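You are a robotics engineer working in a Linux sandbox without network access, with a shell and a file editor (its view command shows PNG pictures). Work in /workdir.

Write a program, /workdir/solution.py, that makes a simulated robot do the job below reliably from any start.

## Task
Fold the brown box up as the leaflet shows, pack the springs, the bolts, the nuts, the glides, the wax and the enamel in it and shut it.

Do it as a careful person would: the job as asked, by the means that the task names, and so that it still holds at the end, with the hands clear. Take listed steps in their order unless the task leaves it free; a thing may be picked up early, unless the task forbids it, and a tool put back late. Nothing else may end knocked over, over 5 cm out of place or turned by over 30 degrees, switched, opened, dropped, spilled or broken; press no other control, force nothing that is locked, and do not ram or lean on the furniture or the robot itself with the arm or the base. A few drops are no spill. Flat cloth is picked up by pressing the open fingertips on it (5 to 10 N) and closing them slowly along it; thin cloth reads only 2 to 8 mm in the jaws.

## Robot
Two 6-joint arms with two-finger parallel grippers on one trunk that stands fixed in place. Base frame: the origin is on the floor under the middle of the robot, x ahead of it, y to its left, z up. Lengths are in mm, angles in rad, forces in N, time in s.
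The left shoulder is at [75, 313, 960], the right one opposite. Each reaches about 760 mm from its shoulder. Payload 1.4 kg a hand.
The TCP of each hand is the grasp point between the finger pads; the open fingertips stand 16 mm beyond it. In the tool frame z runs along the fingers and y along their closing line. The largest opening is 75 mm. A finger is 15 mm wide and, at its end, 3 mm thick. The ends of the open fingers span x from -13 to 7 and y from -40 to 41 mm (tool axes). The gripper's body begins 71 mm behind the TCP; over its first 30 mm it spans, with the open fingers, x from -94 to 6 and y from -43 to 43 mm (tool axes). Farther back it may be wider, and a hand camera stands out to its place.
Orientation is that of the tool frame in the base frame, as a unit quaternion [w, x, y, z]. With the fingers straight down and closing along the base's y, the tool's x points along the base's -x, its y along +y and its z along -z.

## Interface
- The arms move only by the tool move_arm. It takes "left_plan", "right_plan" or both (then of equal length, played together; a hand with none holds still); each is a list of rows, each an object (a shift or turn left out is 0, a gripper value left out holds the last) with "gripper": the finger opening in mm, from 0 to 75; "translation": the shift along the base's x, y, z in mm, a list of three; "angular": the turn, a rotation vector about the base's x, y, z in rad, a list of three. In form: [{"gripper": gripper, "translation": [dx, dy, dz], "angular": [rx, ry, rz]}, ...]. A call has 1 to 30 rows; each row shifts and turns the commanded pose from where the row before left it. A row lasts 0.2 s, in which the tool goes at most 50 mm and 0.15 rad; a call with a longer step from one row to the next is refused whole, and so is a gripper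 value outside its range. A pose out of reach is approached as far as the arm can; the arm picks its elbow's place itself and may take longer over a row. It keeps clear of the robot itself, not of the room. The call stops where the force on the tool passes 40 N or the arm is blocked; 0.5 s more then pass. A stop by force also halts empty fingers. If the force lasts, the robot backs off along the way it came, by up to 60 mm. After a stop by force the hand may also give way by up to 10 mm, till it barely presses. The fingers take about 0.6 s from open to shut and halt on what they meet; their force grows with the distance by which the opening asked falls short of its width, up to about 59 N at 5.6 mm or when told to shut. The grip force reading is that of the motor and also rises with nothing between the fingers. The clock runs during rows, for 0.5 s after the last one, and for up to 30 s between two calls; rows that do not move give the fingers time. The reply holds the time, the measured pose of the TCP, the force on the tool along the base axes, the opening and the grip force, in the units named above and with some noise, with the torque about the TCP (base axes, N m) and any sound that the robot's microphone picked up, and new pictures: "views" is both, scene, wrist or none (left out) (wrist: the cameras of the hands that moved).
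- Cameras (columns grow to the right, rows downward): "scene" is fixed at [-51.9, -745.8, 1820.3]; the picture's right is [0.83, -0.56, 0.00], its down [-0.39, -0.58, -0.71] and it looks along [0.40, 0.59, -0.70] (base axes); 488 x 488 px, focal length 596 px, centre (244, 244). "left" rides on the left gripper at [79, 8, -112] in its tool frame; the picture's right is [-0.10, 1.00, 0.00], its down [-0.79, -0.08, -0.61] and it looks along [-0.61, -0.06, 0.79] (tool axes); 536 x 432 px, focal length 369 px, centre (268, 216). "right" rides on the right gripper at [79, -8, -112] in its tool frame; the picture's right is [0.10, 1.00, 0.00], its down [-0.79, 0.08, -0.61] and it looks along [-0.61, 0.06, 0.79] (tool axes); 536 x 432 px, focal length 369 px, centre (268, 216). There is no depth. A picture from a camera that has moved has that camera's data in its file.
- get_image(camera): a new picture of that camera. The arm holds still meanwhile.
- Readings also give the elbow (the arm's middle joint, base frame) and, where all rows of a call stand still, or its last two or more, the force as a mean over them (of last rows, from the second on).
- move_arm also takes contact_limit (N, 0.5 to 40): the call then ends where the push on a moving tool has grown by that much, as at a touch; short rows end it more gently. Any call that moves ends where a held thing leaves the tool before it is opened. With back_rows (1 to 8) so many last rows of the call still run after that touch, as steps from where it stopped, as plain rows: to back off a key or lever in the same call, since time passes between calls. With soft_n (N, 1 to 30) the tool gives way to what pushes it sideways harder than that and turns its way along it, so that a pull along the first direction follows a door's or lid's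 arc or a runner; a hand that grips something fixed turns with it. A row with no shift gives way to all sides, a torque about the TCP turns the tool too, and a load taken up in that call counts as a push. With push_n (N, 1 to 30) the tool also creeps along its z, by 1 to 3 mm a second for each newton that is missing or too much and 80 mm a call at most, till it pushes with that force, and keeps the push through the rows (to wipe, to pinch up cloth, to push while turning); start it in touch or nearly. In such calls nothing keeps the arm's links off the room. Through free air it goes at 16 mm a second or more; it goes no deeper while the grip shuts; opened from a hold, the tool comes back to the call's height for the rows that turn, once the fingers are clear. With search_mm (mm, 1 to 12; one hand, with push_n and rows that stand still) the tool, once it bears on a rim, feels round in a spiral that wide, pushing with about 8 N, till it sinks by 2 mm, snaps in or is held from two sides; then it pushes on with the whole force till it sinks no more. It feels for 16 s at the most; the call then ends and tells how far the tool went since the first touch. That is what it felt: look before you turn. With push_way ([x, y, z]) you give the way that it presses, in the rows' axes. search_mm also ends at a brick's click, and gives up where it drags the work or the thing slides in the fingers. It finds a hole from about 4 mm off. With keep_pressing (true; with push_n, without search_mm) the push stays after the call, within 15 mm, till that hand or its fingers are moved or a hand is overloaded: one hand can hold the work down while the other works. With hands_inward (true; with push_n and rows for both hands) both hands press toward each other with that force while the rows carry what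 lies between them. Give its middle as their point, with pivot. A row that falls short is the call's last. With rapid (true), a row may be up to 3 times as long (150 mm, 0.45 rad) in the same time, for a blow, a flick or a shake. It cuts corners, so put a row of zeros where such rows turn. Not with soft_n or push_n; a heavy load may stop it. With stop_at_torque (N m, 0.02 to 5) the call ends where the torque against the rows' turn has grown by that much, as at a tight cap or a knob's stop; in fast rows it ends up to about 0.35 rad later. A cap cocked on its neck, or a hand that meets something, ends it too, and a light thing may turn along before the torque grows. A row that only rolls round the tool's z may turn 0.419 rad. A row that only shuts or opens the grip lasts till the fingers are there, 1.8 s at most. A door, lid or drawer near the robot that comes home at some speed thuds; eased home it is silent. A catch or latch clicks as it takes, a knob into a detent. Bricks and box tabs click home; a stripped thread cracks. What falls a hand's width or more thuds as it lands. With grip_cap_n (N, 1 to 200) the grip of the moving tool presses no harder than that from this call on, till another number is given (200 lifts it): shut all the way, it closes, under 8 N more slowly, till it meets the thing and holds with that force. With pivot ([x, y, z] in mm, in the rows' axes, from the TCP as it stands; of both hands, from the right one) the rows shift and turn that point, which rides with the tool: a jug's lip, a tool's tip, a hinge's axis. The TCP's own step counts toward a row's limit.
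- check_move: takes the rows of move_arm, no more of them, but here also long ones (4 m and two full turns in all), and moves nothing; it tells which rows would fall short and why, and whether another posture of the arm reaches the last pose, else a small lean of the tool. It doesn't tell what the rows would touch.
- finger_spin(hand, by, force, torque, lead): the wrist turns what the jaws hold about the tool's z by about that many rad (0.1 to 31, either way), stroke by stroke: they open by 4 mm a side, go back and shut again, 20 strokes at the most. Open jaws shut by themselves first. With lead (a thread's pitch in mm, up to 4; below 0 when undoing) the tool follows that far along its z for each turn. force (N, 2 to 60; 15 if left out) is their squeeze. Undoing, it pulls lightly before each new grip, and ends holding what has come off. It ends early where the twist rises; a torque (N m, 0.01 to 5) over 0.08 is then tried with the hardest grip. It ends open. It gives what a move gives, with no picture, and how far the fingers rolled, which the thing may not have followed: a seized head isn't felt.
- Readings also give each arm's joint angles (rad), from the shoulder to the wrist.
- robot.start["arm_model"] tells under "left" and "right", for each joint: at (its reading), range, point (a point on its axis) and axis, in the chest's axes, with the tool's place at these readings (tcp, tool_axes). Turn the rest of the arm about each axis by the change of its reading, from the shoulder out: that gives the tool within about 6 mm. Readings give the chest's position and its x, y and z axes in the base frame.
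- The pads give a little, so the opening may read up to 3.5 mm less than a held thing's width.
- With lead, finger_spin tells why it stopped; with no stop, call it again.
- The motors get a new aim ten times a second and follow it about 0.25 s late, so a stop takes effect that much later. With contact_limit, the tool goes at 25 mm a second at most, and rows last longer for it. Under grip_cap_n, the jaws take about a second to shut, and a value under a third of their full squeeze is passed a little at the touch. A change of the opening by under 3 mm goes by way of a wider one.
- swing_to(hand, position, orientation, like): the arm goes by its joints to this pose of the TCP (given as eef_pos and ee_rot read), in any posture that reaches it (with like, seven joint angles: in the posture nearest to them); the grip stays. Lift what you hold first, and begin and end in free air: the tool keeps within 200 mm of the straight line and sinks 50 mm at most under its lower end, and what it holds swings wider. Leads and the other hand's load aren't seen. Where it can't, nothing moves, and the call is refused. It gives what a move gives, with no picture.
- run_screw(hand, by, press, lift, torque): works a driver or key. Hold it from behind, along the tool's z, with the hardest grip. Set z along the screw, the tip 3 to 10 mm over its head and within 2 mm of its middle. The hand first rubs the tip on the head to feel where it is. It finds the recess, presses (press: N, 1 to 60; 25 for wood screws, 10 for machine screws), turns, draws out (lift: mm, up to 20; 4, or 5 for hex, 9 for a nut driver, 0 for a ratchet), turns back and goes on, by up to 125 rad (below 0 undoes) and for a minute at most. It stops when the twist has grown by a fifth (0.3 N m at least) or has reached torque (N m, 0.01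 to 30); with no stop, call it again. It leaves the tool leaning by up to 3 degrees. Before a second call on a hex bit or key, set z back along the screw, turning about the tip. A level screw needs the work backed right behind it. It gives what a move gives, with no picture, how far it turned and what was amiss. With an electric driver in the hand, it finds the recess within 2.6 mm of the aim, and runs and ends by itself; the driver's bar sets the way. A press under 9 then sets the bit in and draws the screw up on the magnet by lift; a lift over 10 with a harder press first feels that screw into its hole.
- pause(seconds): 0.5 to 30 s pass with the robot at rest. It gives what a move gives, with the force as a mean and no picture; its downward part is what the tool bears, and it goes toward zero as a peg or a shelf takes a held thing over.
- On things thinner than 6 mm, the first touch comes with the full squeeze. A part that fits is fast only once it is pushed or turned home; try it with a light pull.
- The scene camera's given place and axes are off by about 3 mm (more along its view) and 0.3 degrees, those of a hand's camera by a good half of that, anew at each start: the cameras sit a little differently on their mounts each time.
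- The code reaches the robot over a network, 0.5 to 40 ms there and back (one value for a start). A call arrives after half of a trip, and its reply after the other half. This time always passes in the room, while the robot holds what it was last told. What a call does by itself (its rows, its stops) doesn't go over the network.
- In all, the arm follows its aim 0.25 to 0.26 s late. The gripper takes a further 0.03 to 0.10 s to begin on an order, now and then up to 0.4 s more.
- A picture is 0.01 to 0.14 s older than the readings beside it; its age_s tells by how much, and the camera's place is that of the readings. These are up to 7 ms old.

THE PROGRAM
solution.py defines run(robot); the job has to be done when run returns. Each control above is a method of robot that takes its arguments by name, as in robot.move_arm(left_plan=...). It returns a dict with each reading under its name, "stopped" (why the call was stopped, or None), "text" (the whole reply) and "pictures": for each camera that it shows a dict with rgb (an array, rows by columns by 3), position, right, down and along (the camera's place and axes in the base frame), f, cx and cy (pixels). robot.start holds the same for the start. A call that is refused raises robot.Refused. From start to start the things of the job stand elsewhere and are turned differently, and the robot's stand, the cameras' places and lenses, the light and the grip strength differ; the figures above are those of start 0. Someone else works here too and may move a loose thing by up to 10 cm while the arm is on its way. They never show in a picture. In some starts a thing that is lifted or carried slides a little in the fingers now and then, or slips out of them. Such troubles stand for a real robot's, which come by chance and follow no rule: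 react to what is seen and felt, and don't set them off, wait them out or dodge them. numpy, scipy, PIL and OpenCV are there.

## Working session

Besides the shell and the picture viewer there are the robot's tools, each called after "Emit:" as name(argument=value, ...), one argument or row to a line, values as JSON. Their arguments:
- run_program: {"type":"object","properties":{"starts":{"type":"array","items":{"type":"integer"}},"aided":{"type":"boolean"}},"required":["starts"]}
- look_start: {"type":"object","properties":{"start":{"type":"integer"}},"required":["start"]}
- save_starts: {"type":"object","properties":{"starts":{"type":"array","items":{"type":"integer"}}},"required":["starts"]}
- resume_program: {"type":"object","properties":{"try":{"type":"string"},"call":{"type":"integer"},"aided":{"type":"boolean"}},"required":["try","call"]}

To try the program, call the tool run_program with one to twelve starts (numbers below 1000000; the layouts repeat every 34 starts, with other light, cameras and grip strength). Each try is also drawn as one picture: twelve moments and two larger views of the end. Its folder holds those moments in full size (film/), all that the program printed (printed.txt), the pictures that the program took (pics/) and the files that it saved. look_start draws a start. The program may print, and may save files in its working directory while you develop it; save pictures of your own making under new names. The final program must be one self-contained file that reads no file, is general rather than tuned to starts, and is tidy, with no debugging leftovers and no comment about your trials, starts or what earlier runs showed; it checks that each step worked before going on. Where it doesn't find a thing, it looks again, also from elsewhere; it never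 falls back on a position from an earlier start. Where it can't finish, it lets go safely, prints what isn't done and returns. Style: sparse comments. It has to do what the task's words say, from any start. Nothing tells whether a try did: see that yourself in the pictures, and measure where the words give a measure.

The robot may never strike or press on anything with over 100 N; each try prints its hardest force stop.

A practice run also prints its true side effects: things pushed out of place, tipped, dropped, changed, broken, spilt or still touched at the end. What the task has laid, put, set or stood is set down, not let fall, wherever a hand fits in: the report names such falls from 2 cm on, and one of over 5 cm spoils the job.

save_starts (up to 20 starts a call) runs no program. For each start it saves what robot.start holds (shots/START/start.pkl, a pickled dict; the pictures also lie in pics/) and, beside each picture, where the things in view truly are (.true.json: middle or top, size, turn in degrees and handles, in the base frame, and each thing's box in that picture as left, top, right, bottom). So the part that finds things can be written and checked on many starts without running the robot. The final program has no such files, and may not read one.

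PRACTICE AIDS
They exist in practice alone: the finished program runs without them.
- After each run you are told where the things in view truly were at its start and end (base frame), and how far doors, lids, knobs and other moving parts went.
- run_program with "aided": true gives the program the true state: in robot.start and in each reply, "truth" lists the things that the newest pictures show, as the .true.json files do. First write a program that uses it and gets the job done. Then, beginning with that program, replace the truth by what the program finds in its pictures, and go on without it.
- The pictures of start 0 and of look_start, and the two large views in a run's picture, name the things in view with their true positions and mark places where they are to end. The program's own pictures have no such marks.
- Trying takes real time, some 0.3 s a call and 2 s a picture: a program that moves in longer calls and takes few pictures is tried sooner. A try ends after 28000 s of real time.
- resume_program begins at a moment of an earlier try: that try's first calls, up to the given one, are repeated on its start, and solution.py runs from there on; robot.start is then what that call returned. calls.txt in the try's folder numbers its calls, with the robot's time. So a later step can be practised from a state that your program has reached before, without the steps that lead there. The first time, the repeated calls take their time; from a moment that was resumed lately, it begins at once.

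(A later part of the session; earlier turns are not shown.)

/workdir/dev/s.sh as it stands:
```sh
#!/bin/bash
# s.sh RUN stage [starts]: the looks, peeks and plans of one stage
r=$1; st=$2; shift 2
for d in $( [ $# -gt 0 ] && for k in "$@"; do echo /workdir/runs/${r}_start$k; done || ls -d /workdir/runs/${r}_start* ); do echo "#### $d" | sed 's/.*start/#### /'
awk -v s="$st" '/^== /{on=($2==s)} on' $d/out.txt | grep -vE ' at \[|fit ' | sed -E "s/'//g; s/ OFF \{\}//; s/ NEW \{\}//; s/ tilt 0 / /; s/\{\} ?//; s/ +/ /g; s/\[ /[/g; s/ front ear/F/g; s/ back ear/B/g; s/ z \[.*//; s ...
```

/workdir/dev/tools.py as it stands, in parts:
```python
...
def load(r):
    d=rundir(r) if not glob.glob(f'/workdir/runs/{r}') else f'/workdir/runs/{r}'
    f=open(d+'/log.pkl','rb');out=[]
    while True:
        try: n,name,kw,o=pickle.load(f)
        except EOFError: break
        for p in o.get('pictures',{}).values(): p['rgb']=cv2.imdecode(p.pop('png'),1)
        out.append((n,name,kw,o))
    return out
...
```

```bash
cd /workdir/dev; W=150 ./s.sh 058 sides 12 9 11 18 0; W=150 ./s.sh 058 ears 12 18 11
```

```text
#### 12
== sides 23 104 cpu 32 08:17:40
 plan slide [-60 -0.1 0 ]
 seek [-51.5 5.5 0 ] -1.6012728942427066
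39 look 262 0.92 err [-0.2 -0 ] -0.6 
 plan far left room 15.0 place -30
46 look 184 0.86 err [3 -0.2] -0.9 
58 look 170 0.88 err [4.2 0.9] -0.8 {far: 10/15.6 s9}
 plan near left room 8.8 place 0
68 look 226 0.82 err [0.4 2.2] 0.0 OFF {far: 2/15.6}
79 look 141 0.57 err [0.2 1.5] -0.7 OFF {near: 0/9.6, far: 2/15.6} NEW {near: 9.6}
89 look 161 0.62 err [2.1 1.1] -0.4 {near: 24/24.6 s2} OFF {far: 2/15.5}
 plan far left room 14.6 place -60
96 look 199 0.81 err [2.8 1 ] -0.4 OFF {far: 2/15.5}
108 look 148 0.73 err [3.4 1.9] -0.5 {far: 22/24.6 s10}
 plan far left room 10.4 place -60
115 look 191 0.65 err [3.8 1.3] -0.6 
142 peek far {far: 146.8, farF: -27.9}
144 look 197 0.71 err [2 1.] -0.4 {far: 88/87.5 s5, farF: -12/-13.2 s4, farB: -11/0.1 s2}
 plan near left room 11.5 place 0
151 look 236 0.87 err [0.9 2.7] -0.5 NEW {farB: -13.2}
175 peek near {near: 147.8, nearF: -32.3, nearB: -32.3}
177 look 171 0.65 err [3.8 0.4] -0.6 {near: 85/88.2 s4, nearB: 2/-15.7 s3, nearF: 0/-15.8 s0}
195 peek near {near: 159.9, nearF: -75.3, nearB: -75.3}
197 look 163 0.62 err [1.9 1.7] -0.2 {near: 95/95.7 s4, nearB: 3/-42.9 s1, nearF: 0/-42.9 s0}
#### 9
== sides 23 100 cpu 28 08:16:28
 plan slide [-60 0.5 0 ]
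24 spot bolts true [-145 220 10.] err [0 -0.2 -1.9] yaw 1 tilt 2/0
 choose bolts left cost 0.0+2.4 room 15
27 spot bolts true [-145 220 10.] err [0.2 -0.2 -2.3] yaw 0 tilt 2/0
 choose bolts left cost 0.4+2.4 room 15
29 spot bolts true [-145 220 10.] err [-0.3 -0.1 -2.2] yaw -0 tilt 1/0
 choose bolts left cost 0.4+2.4 room 15
 grip bolts 35.5 36.0
41 look 142 0.78 err [0.2 1 ] 0.0 
46 put bolts true [14 286 12.] err [2.1 2.1 -2.9] yaw -0 tilt 0/0
50 spot bolts None [523.0, 332.0, 761.0]
51 spot bolts true [13 285 10.] err [1.4 -2.2 -0.9] yaw 0 tilt 1/0
53 spot enamel true [-181 -326 4.] err [-2.1 0.2 0.6] yaw 0 tilt 24/25
 choose enamel right cost 0.5+1.0 room 15
55 spot enamel true [-181 -326 4.] err [-3 1.3 0.4] yaw 0 tilt 22/25
 choose enamel right cost 0.8+1.0 room 15
57 spot enamel true [-181 -326 4.] err [-2.1 1 0.5] yaw 0 tilt 24/25
 choose enamel right cost 0.7+1.0 room 15
 grip enamel 32.5 34.0
66 look 171 0.87 err [0.8 0.9] -0.1 
74 put enamel true [-2 -250 13.] err [-1.1 -5.2 0.2] yaw 0 tilt 0/1
78 spot enamel true [-4 -254 12.] err [-1.3 1.7 1.3] yaw -0 tilt 2/0
 seek [-60.7 -0.4 0 ] 1.8755889507349606
94 look 226 0.76 err [0.2 -1.4] -0.1 
96 spot enamel true [-59 -252 13.] err [-1 -1.7 0.5] yaw -0 tilt 0/0
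 plan far left room 14.9 place -60
102 look 182 0.72 err [2.7 -0.7] -0.2 
114 look 162 0.72 err [3.4 -0.5] -0.3 {far: 16/13.7 s11}
 plan near left room 9.7 place -30
121 look 197 0.70 err [0.8 -1.4] -0.2 OFF {far: 20/13.7}
133 look 176 0.67 err [0.6 -1.8] -0.2 {near: 19/17.0 s9} OFF {far: 23/13.6}
 plan far left room 13.5 place -30
142 look 218 0.87 err [3.6 -1 ] -0.5 OFF {far: 19/13.6}
169 peek far {far: 154.5, farF: -57.1, farB: -57.1}
171 look 203 0.88 err [4.5 -0.6] -0.6 {far: 95/91.7 s9, farF: -0/-29.1 s1, farB: -25/-29.1 s2}
 plan near left room 10.0 place -30
178 look 208 0.72 err [0.6 -0.5] -0.7 OFF {farF: -0/-29.1, farB: -25/-29.1}
205 peek near {near: 141.3, nearF: -13.7, nearB: -13.7}
207 look 149 0.60 err [-0.9 -1.4] -0.2 {near: 86/84.2 s2, nearB: 0/-0.8 s3, nearF: 11/-0.8 s1} OFF {farF: -0/-29.1, farB: -25/-29.0}
232 peek near {near: 139.7, nearF: -10.7, nearB: -10.7}
234 look 159 0.62 err [-0.7 -1.1] -0.8 {near: 86/84.2 s1, nearB: 0/-1.2 s4, nearF: 10/-1.2 s1} OFF {farF: -0/-29.1, farB: -25/-29.0}
239 look 212 0.83 err [-0.1 0.3] -0.7 {near: 84/84.2 s8, nearB: 1/-1.2 s3, nearF: 4/-1.2 s1} OFF {farF: -0/-29.1}
 plan near left room 9.3 place 0
245 look 175 0.68 err [-0.9 0.9] -0.7 OFF {nearF: 4/-1.2, farF: -0/-29.0}
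265 peek near {near: 146.3, nearF: -27.9, nearB: -27.9}
267 look 167 0.66 err [1.1 -0.2] -0.5 {near: 87/87.3 s4, nearB: 3/-13.3 s3, nearF: 4/-13.3 s0} OFF {farF: -0/-29.0}
286 peek near {near: 157.8, nearF: -69.2, nearB: -69.1}
288 look 172 0.68 err [1.4 -0.1] -0.4 {near: 94/94.5 s3, nearB: 8/-39.1 s2, nearF: 4/-39.1 s0} OFF {farF: -0/-29.0}
#### 11
== sides 23 100 cpu 31 08:16:43
 plan near left room 13.4 place -60
28 look 234 0.87 err [0.5 -1.3] 0.2 
37 look 132 0.59 err [1 -1.] 0.3 {near: 18/14.0 s1}
 plan far left room 15.0 place -30
45 look 181 0.82 err [0.7 1.3] 0.1 OFF {near: 19/14.0}
55 look 142 0.81 err [2.4 2.1] 0.0 {far: 15/14.7 s9} OFF {near: 21/14.0}
 plan near left room 6.8 place 0
62 look 186 0.77 err [1.2 -1.8] 0.2 
86 peek near {near: 156.7, nearF: -65.0, nearB: -64.9}
88 look 132 0.56 err [0.6 -1.3] 0.2 {near: 95/93.7 s6, nearB: 2/-36.4 s1, nearF: -24/-36.4 s2}
 plan far left room 13.7 place -60
95 look 192 0.76 err [2.2 0.4] 0.2 OFF {nearF: -24/-36.4, nearB: 2/-36.4}
121 peek far {far: 154.7, farF: -61.0}
123 look 174 0.67 err [0.1 1 ] 0.4 {far: 91/93.2 s6, farF: 8/-36.4 s2, farB: -1/0.1 s1} OFF {nearF: -25/-36.3, nearB: 2/-36.4}
#### 18
== sides 23 104 cpu 33 08:17:40
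 plan slide [-60 1.3 0 ]
 seek [-51.3 -0.1 0 ] 1.2621749297440472
41 look 274 0.90 err [0.5 0.6] 0.5 
 plan far left room 14.9 place -30
47 look 199 0.67 err [2.1 1.1] 0.2 
59 look 196 0.78 err [2.8 1.3] 0.3 {far: 16/13.5 s-0}
 plan near left room 9.9 place 0
66 look 233 0.92 err [1 0.] 0.4 
76 look 141 0.60 err [0.7 -0.5] 0.6 {near: 20/16.7 s1} OFF {far: 22/13.4}
 plan far left room 10.7 place 0
86 look 206 0.75 err [1.9 0.8] 0.4 OFF {far: 19/13.4}
98 peek far {far: 131.6}
100 look 195 0.82 err [1.7 1.7] 0.7 {far: 70/69.3 s7, farF: -0/-0.0 s3, farB: -1/0.1 s1}
118 peek far {far: 145.6, farF: -26.2, farB: -26.2}
120 look 187 0.81 err [2.2 1.2] 0.6 {far: 88/86.9 s9, farF: -16/-12.3 s3, farB: -11/-12.3 s2}
 plan near left room 9.7 place 30
127 look 194 0.70 err [0.5 0.3] 1.0 
149 peek near {near: 151.9, nearF: -48.8}
151 look 185 0.69 err [0.4 -1 ] 0.1 {near: 90/90.7 s2, nearB: 0/0.1 s0, nearF: 0/-26.2 s0}
#### 0
== sides 23 103 cpu 32 08:16:18
 plan slide [-49.3 0.4 0 ]
 seek [-44 5.2 0 ] -0.9828084399979815
38 look 234 0.90 err [-0.3 -1.1] -0.3 
 plan far left room 15.0 place 0
44 look 192 0.84 err [1.6 0.7] -0.5 
56 look 126 0.77 err [1.9 -1.9] -0.6 {far: 13/14.7 s6}
 plan near left room 9.9 place 0
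65 look 144 0.67 err [1.3 -1.8] -0.5 OFF {far: 6/14.7}
77 look 173 0.92 err [1.1 -1 ] -0.1 {near: 9/15.9 s0}
 plan far left room 14.9 place -30
84 look 178 0.72 err [1.1 0.5] -0.0 
111 peek far {far: 146.7, farF: -27.9, farB: -27.9}
113 look 196 0.84 err [1.1 -0.2] -0.1 {far: 88/87.6 s8, farF: -15/-13.5 s2, farB: -14/-27.9 s2}
136 peek far {far: 157.7, farF: -68.7, farB: -69.4}
138 look 179 0.77 err [2.1 0.1] -0.1 {far: 95/94.4 s9, farF: -28/-38.9 s2, farB: -37/-69.4 s2}
 plan near left room 8.0 place 30
148 look 207 0.90 err [0.2 -2.5] -0.1 OFF {farF: -28/-38.8} NEW {farB: -39.0}
174 peek near {near: 153.3, nearF: -54.2}
176 look 196 0.89 err [0.4 -2.3] -0.2 {near: 91/91.6 s3, nearB: 1/0.1 s0, nearF: -18/-29.7 s0} OFF {farF: -29/-38.8}
#### 12
== ears 199 579 cpu 90 08:29:14
 plan farF left room 13.8
205 look 178 0.74 err [3.3 0.1] -0.0 OFF {nearF: 0/-42.9, nearB: 3/-42.8}
211 look 172 0.69 err [1.9 0.5] -0.0 {farF: 90/89.8 s7} OFF {nearF: 0/-42.9, nearB: 3/-42.8} NEW {far: 81.3}
 plan nearB right room 10.0
220 look 181 0.92 err [1.6 -0.2] -0.0 OFF {nearF: 0/-42.8, nearB: 3/-42.8}
226 look 211 0.90 err [2.1 -0.8] -0.6 {nearB: 2/5.1 s4} OFF {nearF: 0/-42.7}
 plan nearF left room 12.1
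236 look 189 0.87 err [0.9 0.9] -0.3 OFF {nearF: 0/-42.6}
 STOP stopped in row 9 (left hand): the force on the tool passed its limit a []
nearF: a hand was stopped
249 look 260 0.82 err [0.1 0.5] -0.4 {nearF: 6/4.6 s5}
 plan farB right room 4.1
255 look 128 0.89 err [1.2 0.7] -0.1 
264 look 182 0.91 err [0.8 -0.9] -0.3 {farB: 90/88.3 s6}
 plan nearB right room 14.5
271 look 210 0.85 err [1.9 -0 ] -0.5 
 STOP stopped in row 11 (right hand): the force on the tool passed its limit []
nearB: a hand was stopped
284 look 201 0.79 err [0.1 0 ] -0.2 {nearB: 5/5.2 s6}
 plan slide [-30.9 -29.1 0 ]
 seek [-61.6 3.1 0 ] 3.2391664419284125
299 look 265 0.86 err [0.6 -0 ] -0.7 
 plan nearF left room 11.6
305 look 175 0.79 err [1.6 0.5] -0.6 
311 look 211 0.78 err [1.3 0.9] 0.2 {nearF: 6/4.6 s5}
 plan nearB right room 12.6
319 look 251 0.88 err [0.6 1 ] -0.0 
 STOP stopped in row 7 (right hand): the force on the tool passed its limit []
nearB: a hand was stopped
333 look 213 0.84 err [-0.1 0.5] -0.1 {nearB: 6/5.3 s5}
 plan nearF left room 10.6
338 look 247 0.83 err [0.3 -1 ] -0.1 
 STOP stopped in row 3 (right hand): the force on the tool passed its limit []
nearF: a hand was stopped
351 look 250 0.83 err [-0.1 1.1] -0.5 {nearF: 6/4.7 s6} NEW {nearB: -3.3}
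 plan nearB right room 11.5
356 look 213 0.90 err [1.7 0.7] -0.7 
 STOP stopped in row 8 (right hand): the force on the tool passed its limit []
nearB: a hand was stopped
369 look 212 0.83 err [0.8 -0.4] -0.6 {nearB: 6/5.3 s5}
 plan nearF left room 11.0
376 look 199 0.85 err [0.9 -0 ] -0.4 
 STOP stopped in row 8 (left hand): the force on the tool passed its limit a []
nearF: a hand was stopped
389 look 249 0.81 err [-0.4 -0.1] 0.1 {nearF: -3/4.7 s5}
!! ears the nearB does not stay in
#### 18
== ears 153 464 cpu 69 08:26:21
 plan farF left room 12.2
158 look 141 0.86 err [2.1 0.5] -0.0 OFF {nearF: 0/-26.2, nearB: 0/-26.1} NEW {nearB: -26.1}
167 look 180 0.75 err [1.4 0.1] 0.3 {farF: 90/89.9 s5} OFF {nearF: 0/-26.2, nearB: 0/-26.1}
 plan nearB right room 14.9
175 look 165 0.79 err [2.6 -0.7] 0.1 OFF {nearF: 0/-26.1, nearB: 0/-26.1} NEW {far: 82.9}
 STOP stopped in row 10 (right hand): the force on the tool passed its limit []
nearB: a hand was stopped
188 look 207 0.89 err [0.9 0.8] 0.7 {nearB: 4/2.9 s6} OFF {nearF: 0/-26.1}
 plan nearF left room 14.1
194 look 165 0.83 err [1.1 -0.7] 0.9 OFF {nearF: 0/-26.1}
200 look 217 0.83 err [1.2 0.2] 0.3 {nearF: 94/94.0 s2} NEW {near: 94.3}
205 look 278 0.85 err [-0 0.5] 0.7 {nearF: 94/94.0 s6}
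 plan farB left room 1.8
214 look 136 0.75 err [2.1 0.6] 0.8 OFF {near: 95/74.3, nearF: 94/54.8} NEW {near: 74.3, nearF: 54.8}
farB: the arms would meet
223 look 203 0.84 err [1.7 1.1] 0.0 {farB: -12/-12.0 s7} OFF {near: 95/73.3, nearF: 94/54.7}
 plan nearB right room 11.1
230 look 173 0.72 err [1.7 0.1] -0.1 OFF {near: 93/73.4, nearF: 95/54.7}
238 look 230 0.81 err [2.1 0.1] 0.0 {nearB: 91/90.0 s5} OFF {nearF: 96/54.6} NEW {near: 87.1}
 plan farB left room 1.3
249 look 124 0.70 err [1.9 0.9] 0.1 OFF {near: 87/66.1, nearF: 95/54.6} NEW {near: 66.1}
farB: the arms would meet
258 look 201 0.85 err [2.4 2.5] 0.8 {farB: -12/-12.0 s7} OFF {near: 90/73.6, nearF: 95/54.5, nearB: 96/89.9} NEW {near: 73.6}
 plan farB left room 2.0
264 look 141 0.83 err [1.4 -0.5] 0.8 OFF {near: 91/73.6, nearF: 95/54.5, nearB: 97/89.9}
farB: the arms would meet
278 look 210 0.86 err [0.9 1.4] 0.9 {farB: -12/-11.9 s7} OFF {near: 92/73.6, nearF: 95/54.5, nearB: 99/89.9}
 plan farB left room 1.5
286 look 148 0.86 err [2.3 0.3] 0.8 OFF {near: 89/73.6, nearF: 95/54.5, nearB: 98/89.9}
farB: the arms would meet
294 look 193 0.84 err [1.3 1.2] 0.9 {farB: -12/-11.9 s7} OFF {near: 92/73.6, nearF: 95/54.4, nearB: 99/89.9}
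!! ears the farB does not stay in
#### 11
== ears 125 393 cpu 69 08:23:55
 plan farF left room 13.1
131 look 141 0.70 err [0.8 1.2] 0.4 OFF {nearF: -27/-36.3, nearB: 2/-36.3, farF: 5/-36.3, farB: -1/-36.5} NEW {farB: -36.5}
137 look 166 0.82 err [1.8 1.2] 0.4 {farF: 88/88.9 s6} OFF {nearF: -28/-36.3, nearB: 2/-36.3, farB: -1/-36.5} NEW {far: 87.8}
 plan nearB right room 11.8
145 look 161 0.94 err [0.7 0.7] 0.3 OFF {nearF: -31/-36.3, nearB: 2/-36.2, farB: -1/-36.4}
 STOP stopped in row 15 (right hand): the force on the tool passed its limit []
nearB: a hand was stopped
158 look 212 0.93 err [0.9 0 ] 0.4 {nearB: 4/3.9 s5} OFF {nearF: -31/-36.2, farB: -1/-36.4}
 plan nearF left room 10.5
164 look 164 0.87 err [1.5 -0.5] 0.5 OFF {farB: -1/-36.4}
170 look 185 0.74 err [0.3 -1.1] 0.3 {nearF: 97/94.0 s5} OFF {farB: -1/-36.4}
 plan farB right room 14.2
179 look 134 0.78 err [1 -0.9] 0.4 OFF {farB: -1/-36.4}
185 look 149 0.92 err [0 -0.6] 0.5 {farB: 91/89.2 s5}
 plan nearB right room 11.6
192 look 171 0.91 err [1.2 0.2] 0.4 
198 look 186 0.75 err [1.4 -0.2] 0.2 {nearB: 10/10.9 s7} OFF {nearF: 92/55.0, farF: 84/88.5} NEW {nearF: 55.0}
 plan nearB right room 11.6
205 look 151 0.81 err [1.5 0.1] 0.1 OFF {nearF: 92/55.0, farF: 80/88.5}
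211 look 172 0.74 err [0.8 0.3] 0.2 {nearB: 91/90.9 s6} OFF {nearF: 92/54.9, farF: 76/88.4} NEW {near: 88.0}
 plan farF left room 15.0
219 look 161 0.78 err [0.8 0.1] 0.1 OFF {nearF: 92/54.9, farF: 75/88.4}
226 look 182 0.85 err [1.4 -0.7] 0.2 {farF: 94/94.2 s7} OFF {nearF: 91/54.9}
```

```bash
cd /workdir; ls -la runs/*/log.pkl | awk '{print $9, int($5/1e6)}' | sed 's/runs\///; s/\/log.pkl//' | tr '\n' ';'; echo; for k in 0 9 11 12 14 18; do echo "## $k"; grep -a -B5 "ear: a hand was stopped" runs/058_start$k/out.txt | grep -a "plan\|pre\|STOP" | cut -c1-190 | head -8; done
```

```text
004_start1 15;004_start11 15;005_start11 4;006_start1 7;007_start1 7;008_start1 7;009_start1 4;010_start1 2;011_start1 3;012_start1 7;013_start1 6;014_start1 9;015_start1 6;016_start1 4;017_start1 3;018_start1 9;019_start1 7;020_start1 1;021_start1 7;022_start1 8;023_start1 5;024_start1 8;025_start1 1;026_start1 7;027_start1 7;028_start1 9;029_start1 18;030_start1 6;031_start1 12;032_start1 7;033_start1 9;034_start1 27;035_start1 6;036_start1 9;037_start1 1;038_start1 4;039_start1 6;040_start1 7;041_start1 5;042_start1 0;043_start1 4;044_start1 0;045_start1 8;046_start1 5;047_start1 35;048_start1 12;049_start1 2;050_start1 16;051_start1 15;052_start0 8;052_start12 9;052_start13 8;052_start14 8;052_start16 8;052_start17 8;052_start18 8;052_start2 7;052_start3 9;052_start5 8;052_start7 8;052_start9 9;053_start0 18;053_start12 20;053_start13 18;053_start14 20;053_start16 21;053_start17 17;053_start18 20;053_start2 21;053_start3 20;053_start5 18;053_start7 22;053_start9 20;054_start18 8;054_start9 8;055_start3 15;055_start7 10;056_start0 36;057_start12 30;058_start7 32;
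## 0
  plan near back ear right room 14.6 z [  0.   14.8 -55.1] x [-0.9  0.5  0.1] contact [43.8 31.7 14.6] hold [ 0. 40.  3.] [  0.   0. -57.] [-1.   0.3  0. ]
205 pre r at [-143.5 -123.2   48.3] err [-6.7 -7.4 -1.8] [-0.4  0.5 -0.3] push [-0.  -0.1 -0.1]
  STOP stopped in row 9 (right hand): the force on the tool passed its limit  []
  plan near front ear left room 14.9 z [  0.  -14.8 -55.1] x [-1.  0. -0.] contact [47.5 28.9 12.3] hold [  0. -40.   3.] [ 18.5  19.3 -50.3] [-0.9  0.  -0.3]
224 pre l at [-127.3  107.8   51. ] err [-2.5 -0.2 -1.4] [0.1 0.2 0.1] push [0.2 0.9 3.9]
  STOP stopped in row 8 (left hand): the force on the tool passed its limit a []
## 9
  plan near back ear right room 11.6 z [  0.   14.8 -55.1] x [-0.9  0.5  0.1] contact [42.9 27.6 11.6] hold [ 0. 40.  3.] [  0.   0. -57.] [-1.  -0.3  0. ]
315 pre r at [-130.3 -113.8   56.2] err [3.4 1.9 2.8] [ 0.3 -0.3 -0.3] push [-0.2  1.  -3.9]
  STOP stopped in row 10 (right hand): the force on the tool passed its limit []
  plan near front ear left room 11.0 z [  0.  -14.8 -55.1] x [-0.9 -0.5  0.1] contact [43.  26.8 11. ] hold [  0. -40.   3.] [ 14.8   0.  -55.1] [-1.   0.2 -0.3]
338 pre l at [-131.7  115.5   54. ] err [ 2.4 -0.3  1.1] [-0.1 -0.1  0.2] push [ 0.  -0.9 -2.9]
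  STOP stopped in row 9 (left hand): the force on the tool passed its limit a []
  plan near back ear right room 10.4 z [  0.   28.5 -49.4] x [-1.  0.  0.] contact [43.3 27.3 11.5] hold [ 0. 40.  3.] [  0.   0. -57.] [-1.  -0.3  0. ]
372 pre r at [-117.3 -105.6   56.8] err [2.1 0.8 2.6] [ 0.5 -0.1  0.1] push [ 0.2  1.8 -3.9]
## 11
  plan near back ear right room 11.8 z [-10.4  10.4 -55.1] x [-0.8  0.5  0.2] contact [42.4 29.7 13.1] hold [ 0. 40.  3.] [ -2.2 -14.6 -55.1] [-0.9  0.5 -0.1]
146 pre r at [-133.  -116.7   51.5] err [ 0.8 -1.6 -1.4] [-0.2  0.1 -0.1] push [-0.2 -0.1  0.5]
  STOP stopped in row 15 (right hand): the force on the tool passed its limit []
## 12
  plan near front ear left room 12.1 z [  0.  -14.8 -55.1] x [-0.9 -0.5  0.1] contact [42.8 28.3 12.1] hold [  0. -40.   3.] [ 11.7   9.  -55.1] [-1.   0.1 -0.2]
237 pre l at [-136.7  115.3   49.5] err [-0.5 -0.5 -1.2] [ 0.2  0.3 -0.4] push [0.1 1.1 4.1]
  STOP stopped in row 9 (left hand): the force on the tool passed its limit a []
  plan near back ear right room 14.5 z [  0.   14.8 -55.1] x [-0.9  0.5  0.1] contact [43.9 31.5 14.5] hold [ 0. 40.  3.] [ -1.5 -14.7 -55.1] [-0.9  0.4 -0.1]
272 pre r at [-135.3 -116.2   52.4] err [-0.2 -0.4  0.5] [-0.1  0.2 -0.4] push [ 0.1  0.3 -1.1]
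  STOP stopped in row 11 (right hand): the force on the tool passed its limit []
  plan near back ear right room 12.6 z [  0.   28.5 -49.4] x [-1.  0.  0.] contact [49.5 29.2 12.9] hold [ 0. 40.  3.] [ -2.2 -14.6 -55.1] [-0.9  0.5 -0.1]
321 pre r at [-121.9 -106.7   51.5] err [-0.7 -0.2 -1. ] [-0.2  0.   0.1] push [ 0.  -0.6  1.9]
## 14
  plan near front ear left room 14.9 z [  0.  -14.8 -55.1] x [-1.  0. -0.] contact [47.5 28.9 12.4] hold [  0. -40.   3.] [ 19.   18.9 -50.3] [-0.9  0.1 -0.3]
179 pre l at [-122.4  107.5   50.4] err [ 1.9 -0.6 -2.5] [-0.   0.4 -0.2] push [0.4 1.3 6.1]
  STOP stopped in row 9 (left hand): the force on the tool passed its limit a []
## 18
  plan near back ear right room 14.9 z [  0.   14.8 -55.1] x [-0.9  0.5  0.1] contact [43.7 32.1 14.9] hold [ 0. 40.  3.] [  0.   0. -57.] [-1.   0.3  0. ]
176 pre r at [-136.6 -114.    52.1] err [0.5 1.7 1.1] [ 0.  -0.2 -0.3] push [ 0.   0.1 -0.2]
  STOP stopped in row 10 (right hand): the force on the tool passed its limit []
```

```bash
cd /workdir/dev; ls; wc -l *.py | tail -60; cat b.sh
```

```text
aided.py
b.sh
bench.py
box.py
build.sh
c52.py
cache52.py
cal_004_start1.pkl
cal_004_start11.pkl
cals.py
d1.py
d2.py
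d3.py
d4.py
d5.py
d6.py
d7.py
debug.py
dry.py
ed.py
exp1.py
exp2.py
exp3.py
exp4.py
exp5.py
exp6.py
exp7.py
exp8.py
exp9.py
exp_cal.py
exp_grip.py
eyes.py
fit0.py
fold.py
fold1.py
hand.py
harness.py
items.py
kin.py
lib.py
lk.py
looks
main.py
main_dev.py
mkres.py
mkstate.py
mock.py
mont.py
old
p.sh
pack.py
plan.py
raw.py
rect.py
replay.py
res
rig0.py
rig1.py
rig2.py
rig3.py
rigmod.py
s.sh
see.py
state.py
steps.py
stops.py
t1.py
t10.py
t11.py
t12.py
t13.py
t14.py
t15.py
t16.py
t17.py
t18.py
t19.py
t2.py
t20.py
t21.py
t22.py
t23.py
t24.py
t25.py
t26.py
t27.py
t28.py
t29.py
t3.py
t30.py
t31.py
t32.py
t33.py
t34.py
t35.py
t36.py
t37.py
t38.py
t39.py
t4.py
t40.py
t41.py
t42.py
t43.py
t5.py
t6.py
t7.py
t8.py
t9.py
tools.py
truthitems.py
v.py
    92 plan.py
    16 raw.py
    16 rect.py
    45 replay.py
    40 rig0.py
   128 rig1.py
   163 rig2.py
   217 rig3.py
   181 rigmod.py
   312 see.py
     4 state.py
   461 steps.py
    13 stops.py
    19 t1.py
     5 t10.py
    22 t11.py
    12 t12.py
     9 t13.py
    20 t14.py
    17 t15.py
     9 t16.py
    13 t17.py
    15 t18.py
    10 t19.py
    38 t2.py
    15 t20.py
    14 t21.py
    18 t22.py
    30 t23.py
     8 t24.py
    13 t25.py
    15 t26.py
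     4 t27.py
     4 t28.py
    14 t29.py
    20 t3.py
    13 t30.py
    11 t31.py
    12 t32.py
     8 t33.py
     7 t34.py
    18 t35.py
    14 t36.py
    15 t37.py
    17 t38.py
    13 t39.py
    36 t4.py
    12 t40.py
    20 t41.py
    12 t42.py
    24 t43.py
    21 t5.py
    26 t6.py
    40 t7.py
     4 t8.py
    21 t9.py
    25 tools.py
    14 truthitems.py
     5 v.py
  5311 total
#!/bin/bash
cd /workdir/dev; python3 mkstate.py "$@"; ./build.sh kin.py state.py rig3.py box.py see.py items.py eyes.py plan.py bench.py pack.py fold.py debug.py main_dev.py harness.py
```

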